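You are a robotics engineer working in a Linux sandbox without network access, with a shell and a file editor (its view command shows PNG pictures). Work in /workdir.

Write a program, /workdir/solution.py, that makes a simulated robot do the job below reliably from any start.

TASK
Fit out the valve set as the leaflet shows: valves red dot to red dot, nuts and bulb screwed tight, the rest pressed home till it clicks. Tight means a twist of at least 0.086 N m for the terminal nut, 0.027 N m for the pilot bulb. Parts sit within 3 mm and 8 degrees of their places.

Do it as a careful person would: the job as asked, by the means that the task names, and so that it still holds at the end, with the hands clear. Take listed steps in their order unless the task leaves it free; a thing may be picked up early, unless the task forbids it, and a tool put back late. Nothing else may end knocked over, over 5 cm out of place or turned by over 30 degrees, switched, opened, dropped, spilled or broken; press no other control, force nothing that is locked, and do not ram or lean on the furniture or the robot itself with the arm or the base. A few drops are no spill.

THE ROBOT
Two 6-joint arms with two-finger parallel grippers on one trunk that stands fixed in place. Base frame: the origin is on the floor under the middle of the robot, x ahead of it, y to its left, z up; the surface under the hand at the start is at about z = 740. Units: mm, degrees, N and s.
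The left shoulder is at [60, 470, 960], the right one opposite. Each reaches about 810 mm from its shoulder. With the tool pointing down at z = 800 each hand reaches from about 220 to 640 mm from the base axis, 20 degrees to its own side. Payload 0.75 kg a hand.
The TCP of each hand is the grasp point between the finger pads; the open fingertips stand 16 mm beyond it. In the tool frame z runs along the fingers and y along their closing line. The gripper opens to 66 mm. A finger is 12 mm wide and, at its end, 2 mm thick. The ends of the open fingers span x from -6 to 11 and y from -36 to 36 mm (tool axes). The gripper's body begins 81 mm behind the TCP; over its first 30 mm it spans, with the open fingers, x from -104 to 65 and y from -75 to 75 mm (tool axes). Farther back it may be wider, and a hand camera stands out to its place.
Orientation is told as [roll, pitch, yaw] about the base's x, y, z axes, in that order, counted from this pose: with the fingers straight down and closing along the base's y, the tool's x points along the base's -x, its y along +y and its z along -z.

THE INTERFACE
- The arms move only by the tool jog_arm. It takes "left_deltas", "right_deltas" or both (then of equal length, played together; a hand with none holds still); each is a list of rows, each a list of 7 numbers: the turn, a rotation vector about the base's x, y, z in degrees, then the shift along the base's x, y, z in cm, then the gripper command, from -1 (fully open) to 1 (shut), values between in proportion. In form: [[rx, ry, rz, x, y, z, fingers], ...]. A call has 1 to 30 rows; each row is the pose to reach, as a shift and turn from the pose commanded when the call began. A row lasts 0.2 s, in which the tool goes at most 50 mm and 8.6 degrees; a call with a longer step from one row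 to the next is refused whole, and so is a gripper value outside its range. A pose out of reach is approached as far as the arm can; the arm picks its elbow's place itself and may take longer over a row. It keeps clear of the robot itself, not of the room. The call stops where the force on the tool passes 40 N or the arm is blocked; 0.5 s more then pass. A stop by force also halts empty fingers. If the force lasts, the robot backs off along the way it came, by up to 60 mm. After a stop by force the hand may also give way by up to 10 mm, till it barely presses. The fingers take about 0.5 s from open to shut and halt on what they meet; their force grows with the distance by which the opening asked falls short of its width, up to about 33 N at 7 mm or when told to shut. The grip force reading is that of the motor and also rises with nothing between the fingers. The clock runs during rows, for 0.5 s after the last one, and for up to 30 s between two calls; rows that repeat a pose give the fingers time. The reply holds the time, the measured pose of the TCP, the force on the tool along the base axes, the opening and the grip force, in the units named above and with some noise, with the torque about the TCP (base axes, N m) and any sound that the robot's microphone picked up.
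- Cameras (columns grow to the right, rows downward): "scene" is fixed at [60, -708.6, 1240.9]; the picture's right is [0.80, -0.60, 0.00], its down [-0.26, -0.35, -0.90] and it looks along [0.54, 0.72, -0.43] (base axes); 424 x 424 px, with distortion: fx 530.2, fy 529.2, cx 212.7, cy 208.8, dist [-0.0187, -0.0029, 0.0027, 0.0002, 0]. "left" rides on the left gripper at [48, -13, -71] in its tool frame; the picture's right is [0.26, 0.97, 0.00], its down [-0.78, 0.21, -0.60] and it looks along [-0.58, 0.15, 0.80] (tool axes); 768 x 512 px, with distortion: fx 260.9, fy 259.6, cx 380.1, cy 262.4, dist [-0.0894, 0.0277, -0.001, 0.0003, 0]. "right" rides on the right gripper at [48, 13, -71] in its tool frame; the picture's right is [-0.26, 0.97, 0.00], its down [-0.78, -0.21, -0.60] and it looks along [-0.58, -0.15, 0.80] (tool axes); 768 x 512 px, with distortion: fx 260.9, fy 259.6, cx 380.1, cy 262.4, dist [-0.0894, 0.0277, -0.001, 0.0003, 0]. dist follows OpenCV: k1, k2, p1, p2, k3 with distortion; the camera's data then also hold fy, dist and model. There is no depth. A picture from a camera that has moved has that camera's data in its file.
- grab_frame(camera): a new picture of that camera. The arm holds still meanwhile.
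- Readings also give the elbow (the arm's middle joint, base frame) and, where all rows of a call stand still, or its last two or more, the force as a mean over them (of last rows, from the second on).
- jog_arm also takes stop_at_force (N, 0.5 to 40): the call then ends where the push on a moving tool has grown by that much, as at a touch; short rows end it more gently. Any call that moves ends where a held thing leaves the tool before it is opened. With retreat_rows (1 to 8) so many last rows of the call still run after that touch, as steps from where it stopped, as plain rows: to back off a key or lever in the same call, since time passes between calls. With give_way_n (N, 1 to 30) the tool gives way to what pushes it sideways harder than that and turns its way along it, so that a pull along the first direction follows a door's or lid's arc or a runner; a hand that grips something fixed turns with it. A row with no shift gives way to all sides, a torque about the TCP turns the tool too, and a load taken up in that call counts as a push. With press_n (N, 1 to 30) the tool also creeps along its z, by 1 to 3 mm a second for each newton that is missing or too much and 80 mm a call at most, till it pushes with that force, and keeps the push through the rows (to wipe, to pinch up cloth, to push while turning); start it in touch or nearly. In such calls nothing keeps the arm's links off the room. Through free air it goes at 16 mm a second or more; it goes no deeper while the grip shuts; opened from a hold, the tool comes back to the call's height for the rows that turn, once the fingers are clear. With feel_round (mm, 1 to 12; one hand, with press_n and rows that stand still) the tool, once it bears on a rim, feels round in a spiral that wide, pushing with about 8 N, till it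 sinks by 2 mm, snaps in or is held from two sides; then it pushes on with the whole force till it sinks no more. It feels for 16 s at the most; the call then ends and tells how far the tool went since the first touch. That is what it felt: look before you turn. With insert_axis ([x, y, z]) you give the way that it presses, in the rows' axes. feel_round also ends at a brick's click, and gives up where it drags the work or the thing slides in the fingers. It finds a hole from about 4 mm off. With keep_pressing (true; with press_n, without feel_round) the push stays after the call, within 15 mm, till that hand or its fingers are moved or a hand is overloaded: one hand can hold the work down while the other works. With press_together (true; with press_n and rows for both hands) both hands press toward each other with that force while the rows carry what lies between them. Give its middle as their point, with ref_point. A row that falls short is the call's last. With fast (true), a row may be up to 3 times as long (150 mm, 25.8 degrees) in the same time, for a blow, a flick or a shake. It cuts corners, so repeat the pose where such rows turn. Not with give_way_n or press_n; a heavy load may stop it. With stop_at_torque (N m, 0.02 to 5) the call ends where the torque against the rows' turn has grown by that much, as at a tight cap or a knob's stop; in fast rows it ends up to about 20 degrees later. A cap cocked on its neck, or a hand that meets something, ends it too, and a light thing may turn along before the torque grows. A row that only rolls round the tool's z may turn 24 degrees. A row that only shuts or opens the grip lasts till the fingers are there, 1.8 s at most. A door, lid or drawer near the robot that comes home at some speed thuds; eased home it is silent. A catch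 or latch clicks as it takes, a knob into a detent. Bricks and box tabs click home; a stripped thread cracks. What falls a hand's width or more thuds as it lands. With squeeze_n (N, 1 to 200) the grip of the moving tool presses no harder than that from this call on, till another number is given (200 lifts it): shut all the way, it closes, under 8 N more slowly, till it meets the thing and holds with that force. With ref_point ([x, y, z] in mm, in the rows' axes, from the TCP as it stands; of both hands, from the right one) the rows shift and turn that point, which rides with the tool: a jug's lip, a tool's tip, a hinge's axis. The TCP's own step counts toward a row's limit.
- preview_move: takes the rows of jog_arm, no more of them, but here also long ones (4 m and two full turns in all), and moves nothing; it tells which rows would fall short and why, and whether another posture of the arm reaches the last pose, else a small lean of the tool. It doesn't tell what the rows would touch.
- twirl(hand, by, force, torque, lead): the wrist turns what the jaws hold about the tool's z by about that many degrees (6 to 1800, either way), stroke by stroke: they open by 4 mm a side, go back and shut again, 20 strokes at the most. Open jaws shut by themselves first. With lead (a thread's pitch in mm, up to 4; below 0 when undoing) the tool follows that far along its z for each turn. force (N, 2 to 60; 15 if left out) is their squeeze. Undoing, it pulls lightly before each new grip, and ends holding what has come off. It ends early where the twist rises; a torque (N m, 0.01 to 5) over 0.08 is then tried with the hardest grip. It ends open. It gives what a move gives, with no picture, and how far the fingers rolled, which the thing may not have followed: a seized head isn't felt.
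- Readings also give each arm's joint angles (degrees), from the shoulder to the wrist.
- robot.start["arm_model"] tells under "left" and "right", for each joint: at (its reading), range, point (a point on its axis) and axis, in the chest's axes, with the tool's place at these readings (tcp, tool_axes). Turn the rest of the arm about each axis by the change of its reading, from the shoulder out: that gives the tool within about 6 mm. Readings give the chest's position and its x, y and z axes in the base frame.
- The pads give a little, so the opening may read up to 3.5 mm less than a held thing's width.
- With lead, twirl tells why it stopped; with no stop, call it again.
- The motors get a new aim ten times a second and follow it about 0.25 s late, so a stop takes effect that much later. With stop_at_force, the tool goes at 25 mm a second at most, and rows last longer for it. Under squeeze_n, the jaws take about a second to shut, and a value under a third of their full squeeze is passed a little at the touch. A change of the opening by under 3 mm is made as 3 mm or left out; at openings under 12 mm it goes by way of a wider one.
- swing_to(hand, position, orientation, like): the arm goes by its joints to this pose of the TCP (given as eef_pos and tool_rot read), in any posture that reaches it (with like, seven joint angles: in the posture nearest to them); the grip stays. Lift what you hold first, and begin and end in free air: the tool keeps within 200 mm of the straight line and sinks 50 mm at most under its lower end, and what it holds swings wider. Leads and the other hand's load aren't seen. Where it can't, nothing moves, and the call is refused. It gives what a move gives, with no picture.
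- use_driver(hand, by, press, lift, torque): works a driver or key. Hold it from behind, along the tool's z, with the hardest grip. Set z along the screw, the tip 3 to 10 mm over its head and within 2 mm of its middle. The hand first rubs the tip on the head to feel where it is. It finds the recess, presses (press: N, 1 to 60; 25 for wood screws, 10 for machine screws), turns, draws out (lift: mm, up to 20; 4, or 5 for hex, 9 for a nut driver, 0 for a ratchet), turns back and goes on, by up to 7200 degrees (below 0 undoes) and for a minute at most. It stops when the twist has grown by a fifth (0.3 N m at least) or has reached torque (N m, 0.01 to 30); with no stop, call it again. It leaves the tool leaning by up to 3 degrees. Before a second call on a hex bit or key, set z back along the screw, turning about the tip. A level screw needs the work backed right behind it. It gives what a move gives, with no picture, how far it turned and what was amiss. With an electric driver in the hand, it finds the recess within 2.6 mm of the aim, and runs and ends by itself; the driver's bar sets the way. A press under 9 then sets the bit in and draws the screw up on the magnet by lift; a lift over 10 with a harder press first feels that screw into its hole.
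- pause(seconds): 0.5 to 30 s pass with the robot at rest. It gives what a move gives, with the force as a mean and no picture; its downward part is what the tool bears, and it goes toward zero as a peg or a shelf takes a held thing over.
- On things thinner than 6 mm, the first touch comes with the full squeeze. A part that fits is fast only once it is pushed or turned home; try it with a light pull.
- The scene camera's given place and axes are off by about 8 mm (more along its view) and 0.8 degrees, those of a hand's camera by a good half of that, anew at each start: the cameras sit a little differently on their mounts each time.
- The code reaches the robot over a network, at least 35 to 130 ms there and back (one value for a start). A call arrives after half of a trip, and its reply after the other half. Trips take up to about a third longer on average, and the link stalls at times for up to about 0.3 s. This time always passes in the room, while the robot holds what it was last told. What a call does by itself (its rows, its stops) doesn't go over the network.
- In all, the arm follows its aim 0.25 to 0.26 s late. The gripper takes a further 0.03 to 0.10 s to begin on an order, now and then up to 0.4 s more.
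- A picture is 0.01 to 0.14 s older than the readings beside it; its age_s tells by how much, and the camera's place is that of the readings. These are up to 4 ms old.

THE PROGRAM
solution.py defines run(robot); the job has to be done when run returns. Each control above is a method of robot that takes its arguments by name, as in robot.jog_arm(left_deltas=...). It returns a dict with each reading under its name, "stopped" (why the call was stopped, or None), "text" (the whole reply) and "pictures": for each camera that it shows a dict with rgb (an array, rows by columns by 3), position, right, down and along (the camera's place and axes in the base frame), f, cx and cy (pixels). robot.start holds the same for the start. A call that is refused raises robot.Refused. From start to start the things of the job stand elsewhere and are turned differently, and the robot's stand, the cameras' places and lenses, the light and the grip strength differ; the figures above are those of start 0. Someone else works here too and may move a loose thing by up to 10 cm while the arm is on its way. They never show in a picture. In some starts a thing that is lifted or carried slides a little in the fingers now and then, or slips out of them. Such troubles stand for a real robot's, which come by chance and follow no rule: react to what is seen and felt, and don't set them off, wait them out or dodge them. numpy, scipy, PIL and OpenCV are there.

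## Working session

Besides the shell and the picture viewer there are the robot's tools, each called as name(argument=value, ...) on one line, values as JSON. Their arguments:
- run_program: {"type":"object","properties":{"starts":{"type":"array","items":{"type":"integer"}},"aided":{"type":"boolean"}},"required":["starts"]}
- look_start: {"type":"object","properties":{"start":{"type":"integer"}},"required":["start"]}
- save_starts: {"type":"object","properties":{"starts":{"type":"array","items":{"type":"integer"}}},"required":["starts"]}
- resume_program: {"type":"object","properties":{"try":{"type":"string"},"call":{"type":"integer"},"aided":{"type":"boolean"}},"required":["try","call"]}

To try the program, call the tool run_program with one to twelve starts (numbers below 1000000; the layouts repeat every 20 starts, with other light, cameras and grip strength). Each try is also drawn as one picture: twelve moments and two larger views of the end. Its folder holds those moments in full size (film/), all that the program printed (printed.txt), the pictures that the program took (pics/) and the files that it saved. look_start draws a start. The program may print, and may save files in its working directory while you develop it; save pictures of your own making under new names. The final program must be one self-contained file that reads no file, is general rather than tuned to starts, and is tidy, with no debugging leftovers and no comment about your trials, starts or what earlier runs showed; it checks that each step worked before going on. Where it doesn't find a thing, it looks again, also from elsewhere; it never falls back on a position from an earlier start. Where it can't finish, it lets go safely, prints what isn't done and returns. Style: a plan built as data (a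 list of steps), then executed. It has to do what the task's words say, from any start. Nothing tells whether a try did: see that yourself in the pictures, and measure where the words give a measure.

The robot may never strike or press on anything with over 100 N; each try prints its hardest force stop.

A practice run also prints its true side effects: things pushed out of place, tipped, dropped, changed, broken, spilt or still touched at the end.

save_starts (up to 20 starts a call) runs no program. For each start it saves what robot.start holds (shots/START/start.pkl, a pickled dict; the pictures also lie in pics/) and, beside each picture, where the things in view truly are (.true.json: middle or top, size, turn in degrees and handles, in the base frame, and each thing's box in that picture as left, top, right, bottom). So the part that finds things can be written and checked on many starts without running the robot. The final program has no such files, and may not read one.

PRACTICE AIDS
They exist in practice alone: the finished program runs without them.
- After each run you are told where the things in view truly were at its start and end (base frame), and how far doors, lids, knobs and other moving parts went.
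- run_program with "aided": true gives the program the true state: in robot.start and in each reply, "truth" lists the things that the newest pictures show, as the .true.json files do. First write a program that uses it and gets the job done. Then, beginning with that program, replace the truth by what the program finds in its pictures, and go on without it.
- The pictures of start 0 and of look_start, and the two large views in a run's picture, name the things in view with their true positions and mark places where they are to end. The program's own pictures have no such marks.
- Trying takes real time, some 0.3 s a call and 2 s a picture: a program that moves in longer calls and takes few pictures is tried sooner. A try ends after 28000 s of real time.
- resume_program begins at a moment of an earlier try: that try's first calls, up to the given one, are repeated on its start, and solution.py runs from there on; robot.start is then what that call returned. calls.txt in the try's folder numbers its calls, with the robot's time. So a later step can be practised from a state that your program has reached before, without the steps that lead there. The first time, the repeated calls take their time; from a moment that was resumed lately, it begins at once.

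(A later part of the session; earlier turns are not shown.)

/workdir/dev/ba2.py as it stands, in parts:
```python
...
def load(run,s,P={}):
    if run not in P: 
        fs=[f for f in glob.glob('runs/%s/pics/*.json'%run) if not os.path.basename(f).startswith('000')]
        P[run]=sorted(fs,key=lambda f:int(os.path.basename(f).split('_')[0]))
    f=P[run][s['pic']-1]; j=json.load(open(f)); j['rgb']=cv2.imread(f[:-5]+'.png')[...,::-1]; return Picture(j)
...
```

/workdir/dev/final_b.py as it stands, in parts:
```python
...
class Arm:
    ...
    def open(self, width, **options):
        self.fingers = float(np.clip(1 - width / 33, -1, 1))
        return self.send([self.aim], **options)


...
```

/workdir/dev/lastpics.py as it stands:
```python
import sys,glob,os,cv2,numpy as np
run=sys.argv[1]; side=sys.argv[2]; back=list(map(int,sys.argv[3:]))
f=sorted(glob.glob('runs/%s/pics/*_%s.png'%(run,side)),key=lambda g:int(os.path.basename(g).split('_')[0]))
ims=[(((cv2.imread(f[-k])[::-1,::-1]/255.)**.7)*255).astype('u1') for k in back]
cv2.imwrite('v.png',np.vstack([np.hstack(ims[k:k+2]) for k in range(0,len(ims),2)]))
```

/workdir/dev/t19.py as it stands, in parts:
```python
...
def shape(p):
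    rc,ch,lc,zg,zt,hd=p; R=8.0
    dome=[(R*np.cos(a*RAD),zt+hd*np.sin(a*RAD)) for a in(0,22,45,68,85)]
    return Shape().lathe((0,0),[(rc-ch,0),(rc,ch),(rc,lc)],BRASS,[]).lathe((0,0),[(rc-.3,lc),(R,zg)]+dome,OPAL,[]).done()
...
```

View /workdir/v.png

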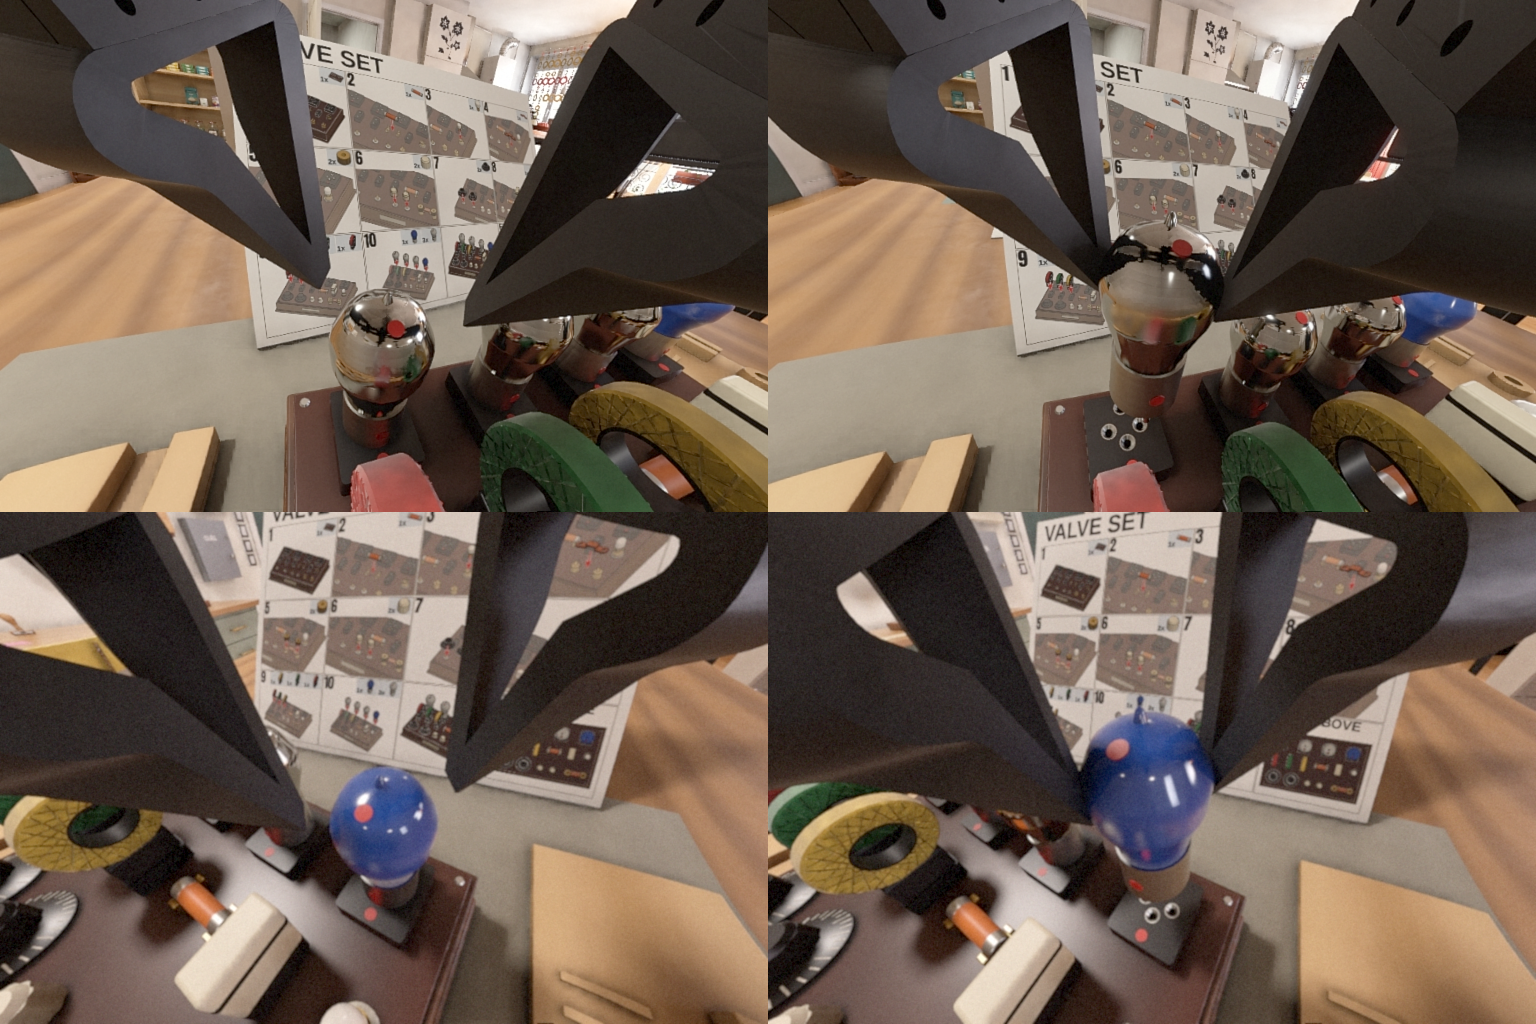

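```bash
cd /workdir && python dev/lastpics.py 028_start603 left 14 18 22 28 && cp v.png v2.png && python - <<'E'
import glob,cv2,numpy as np
ims=[]
for r in sorted(glob.glob('/workdir/runs/028_start*')):
    f=sorted(glob.glob(r+'/film/11_*'))[0]; im=cv2.imread(f)
    h=im.shape[0]; s=h/424
    c=im[int(140*s):int(330*s),int(130*s):int(340*s)]
    c=cv2.resize(c,(420,380),interpolation=cv2.INTER_CUBIC); c=(((c/255.)**.75)*255).astype('u1'); cv2.putText(c,r[-3:],(3,16),0,.6,(0,255,255)); ims.append(c)
print(im.shape)
cv2.imwrite('/workdir/v.png',np.vstack([np.hstack(ims[k:k+4]) for k in range(0,12,4)]))
E
```

```text
(400, 640, 3)
```

View /workdir/v2.png

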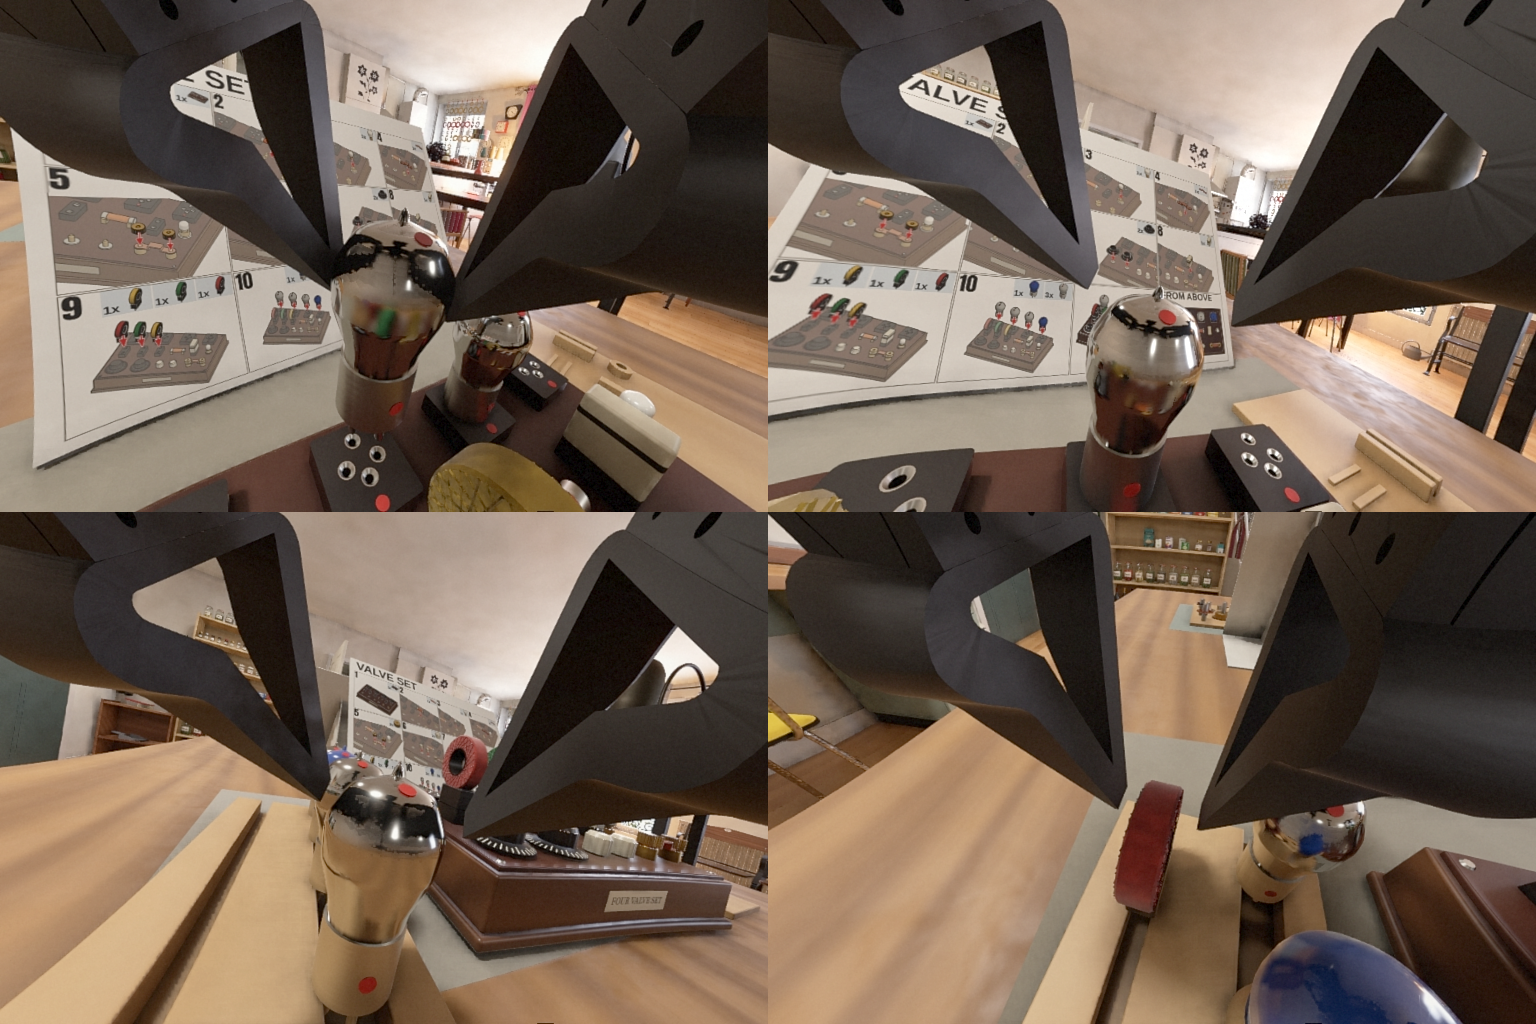

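View /workdir/v.png

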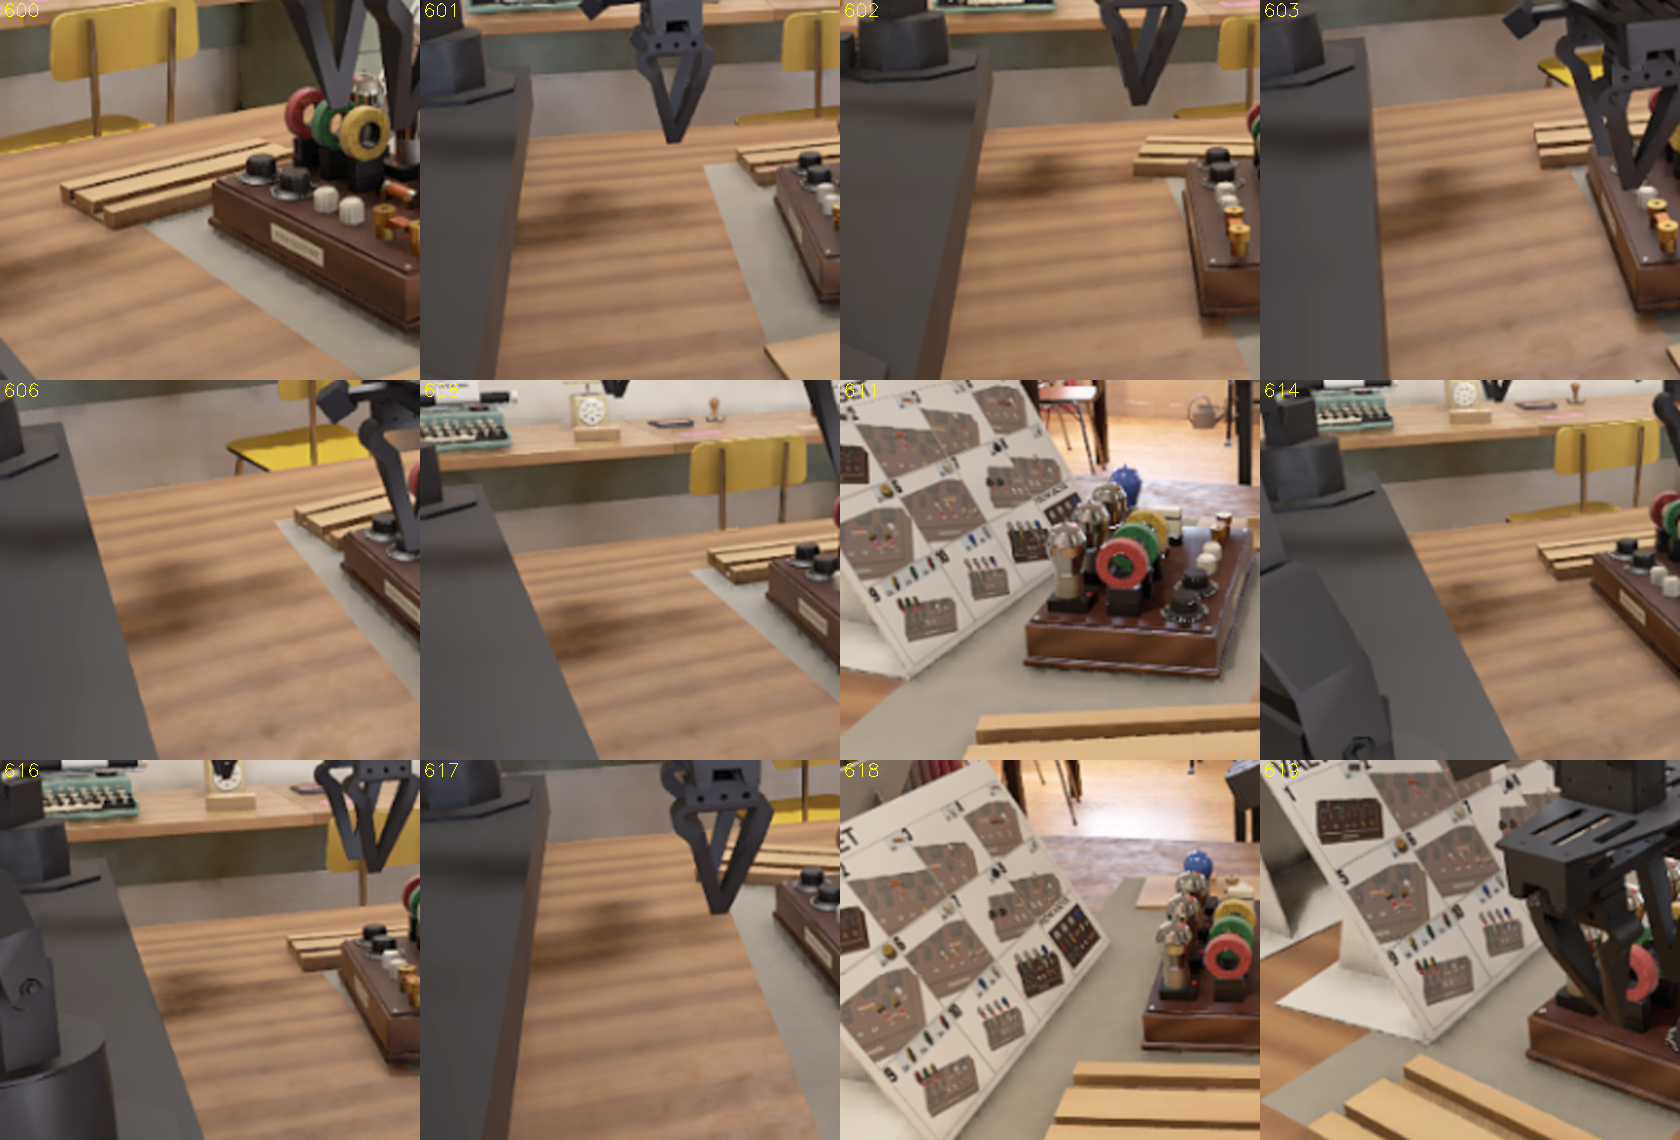

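```bash
cd /workdir && python - <<'E'
import glob,cv2,json,os,numpy as np
T={l.split()[0]:list(map(float,l.split()[1:4])) for l in open('/workdir/dev/t028.txt')}
ims=[]
for r in sorted(glob.glob('/workdir/runs/028_start*')):
    x,y,a=T[r[-3:]]; a=np.radians(a); R=np.array([[np.cos(a),-np.sin(a)],[np.sin(a),np.cos(a)]])
    P=np.array([[*(R@p+(x,y)),z] for p,z in (((124,2),815),((126,-60),811),((80,-60),811))])
    fs=sorted(glob.glob(r+'/pics/*_right.json'),key=lambda g:int(os.path.basename(g).split('_')[0]))
    for f in fs[::-1]:
        d=json.load(open(f)); d=d.get('camera',d) if isinstance(d.get('camera'),dict) else d
        C=(P-d['position'])@np.array([d['right'],d['down'],d['along']]).T
        uv=C[:,:2]/C[:,2:]*d['f']+(d['cx'],d['cy'])
        if (C[:,2]>40).all() and (C[:,2]<190).all() and (uv>(30,25)).all() and (uv<(738,260)).all(): break
    im=cv2.imread(f[:-5]+'.png'); m=uv.mean(0); x0=int(np.clip(m[0]-170,0,768-340)); y0=int(np.clip(m[1]-140,0,512-280))
    c=im[y0:y0+280,x0:x0+340][::-1,::-1]; c=cv2.resize(c,(425,350),interpolation=cv2.INTER_CUBIC); c=(((c/255.)**.7)*255).astype('u1')
    cv2.putText(c,r[-3:]+' %d/%d'%(fs.index(f),len(fs)),(3,16),0,.6,(0,255,255)); ims.append(c)
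cv2.imwrite('/workdir/v.png',np.vstack([np.hstack(ims[k:k+4]) for k in range(0,12,4)]))
E
```

```text
(no output)
```

View /workdir/v.png

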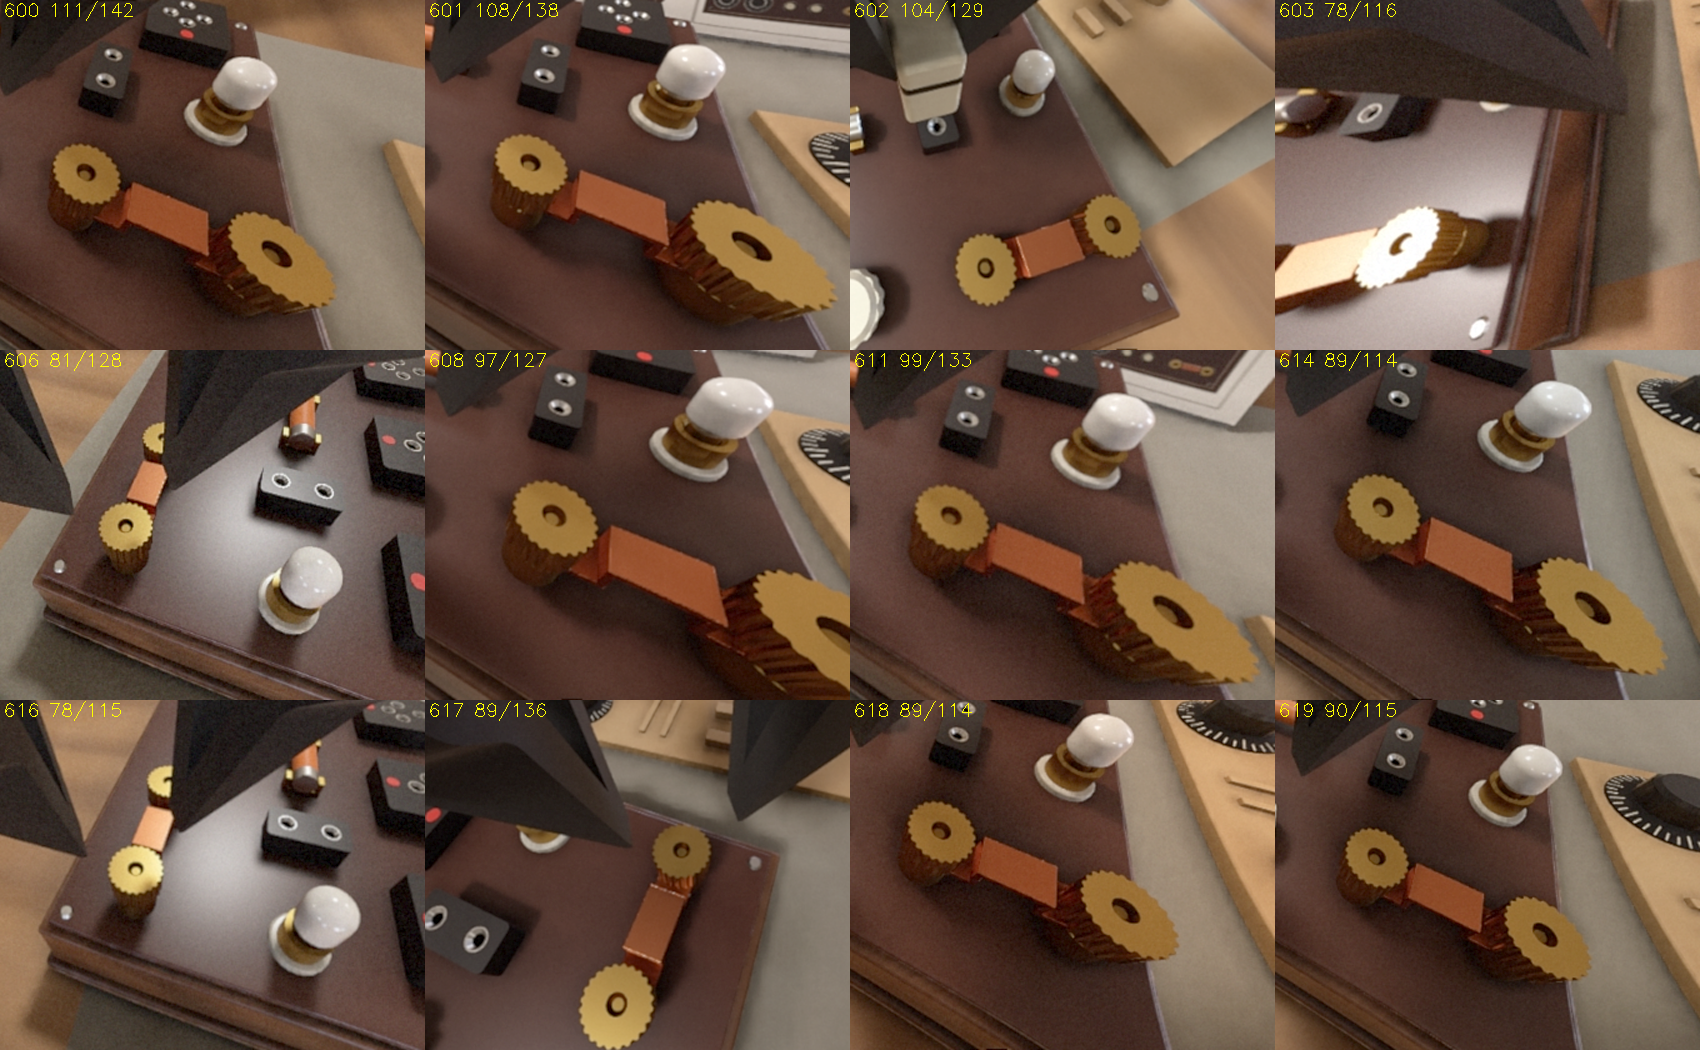

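```bash
cd /workdir && md5sum solution.py && df -h . | tail -1
```

```text
02e1f210b224e5e277b8c7f014d9613c  solution.py
/dev/vda        252G   10G   72G  13% /
```

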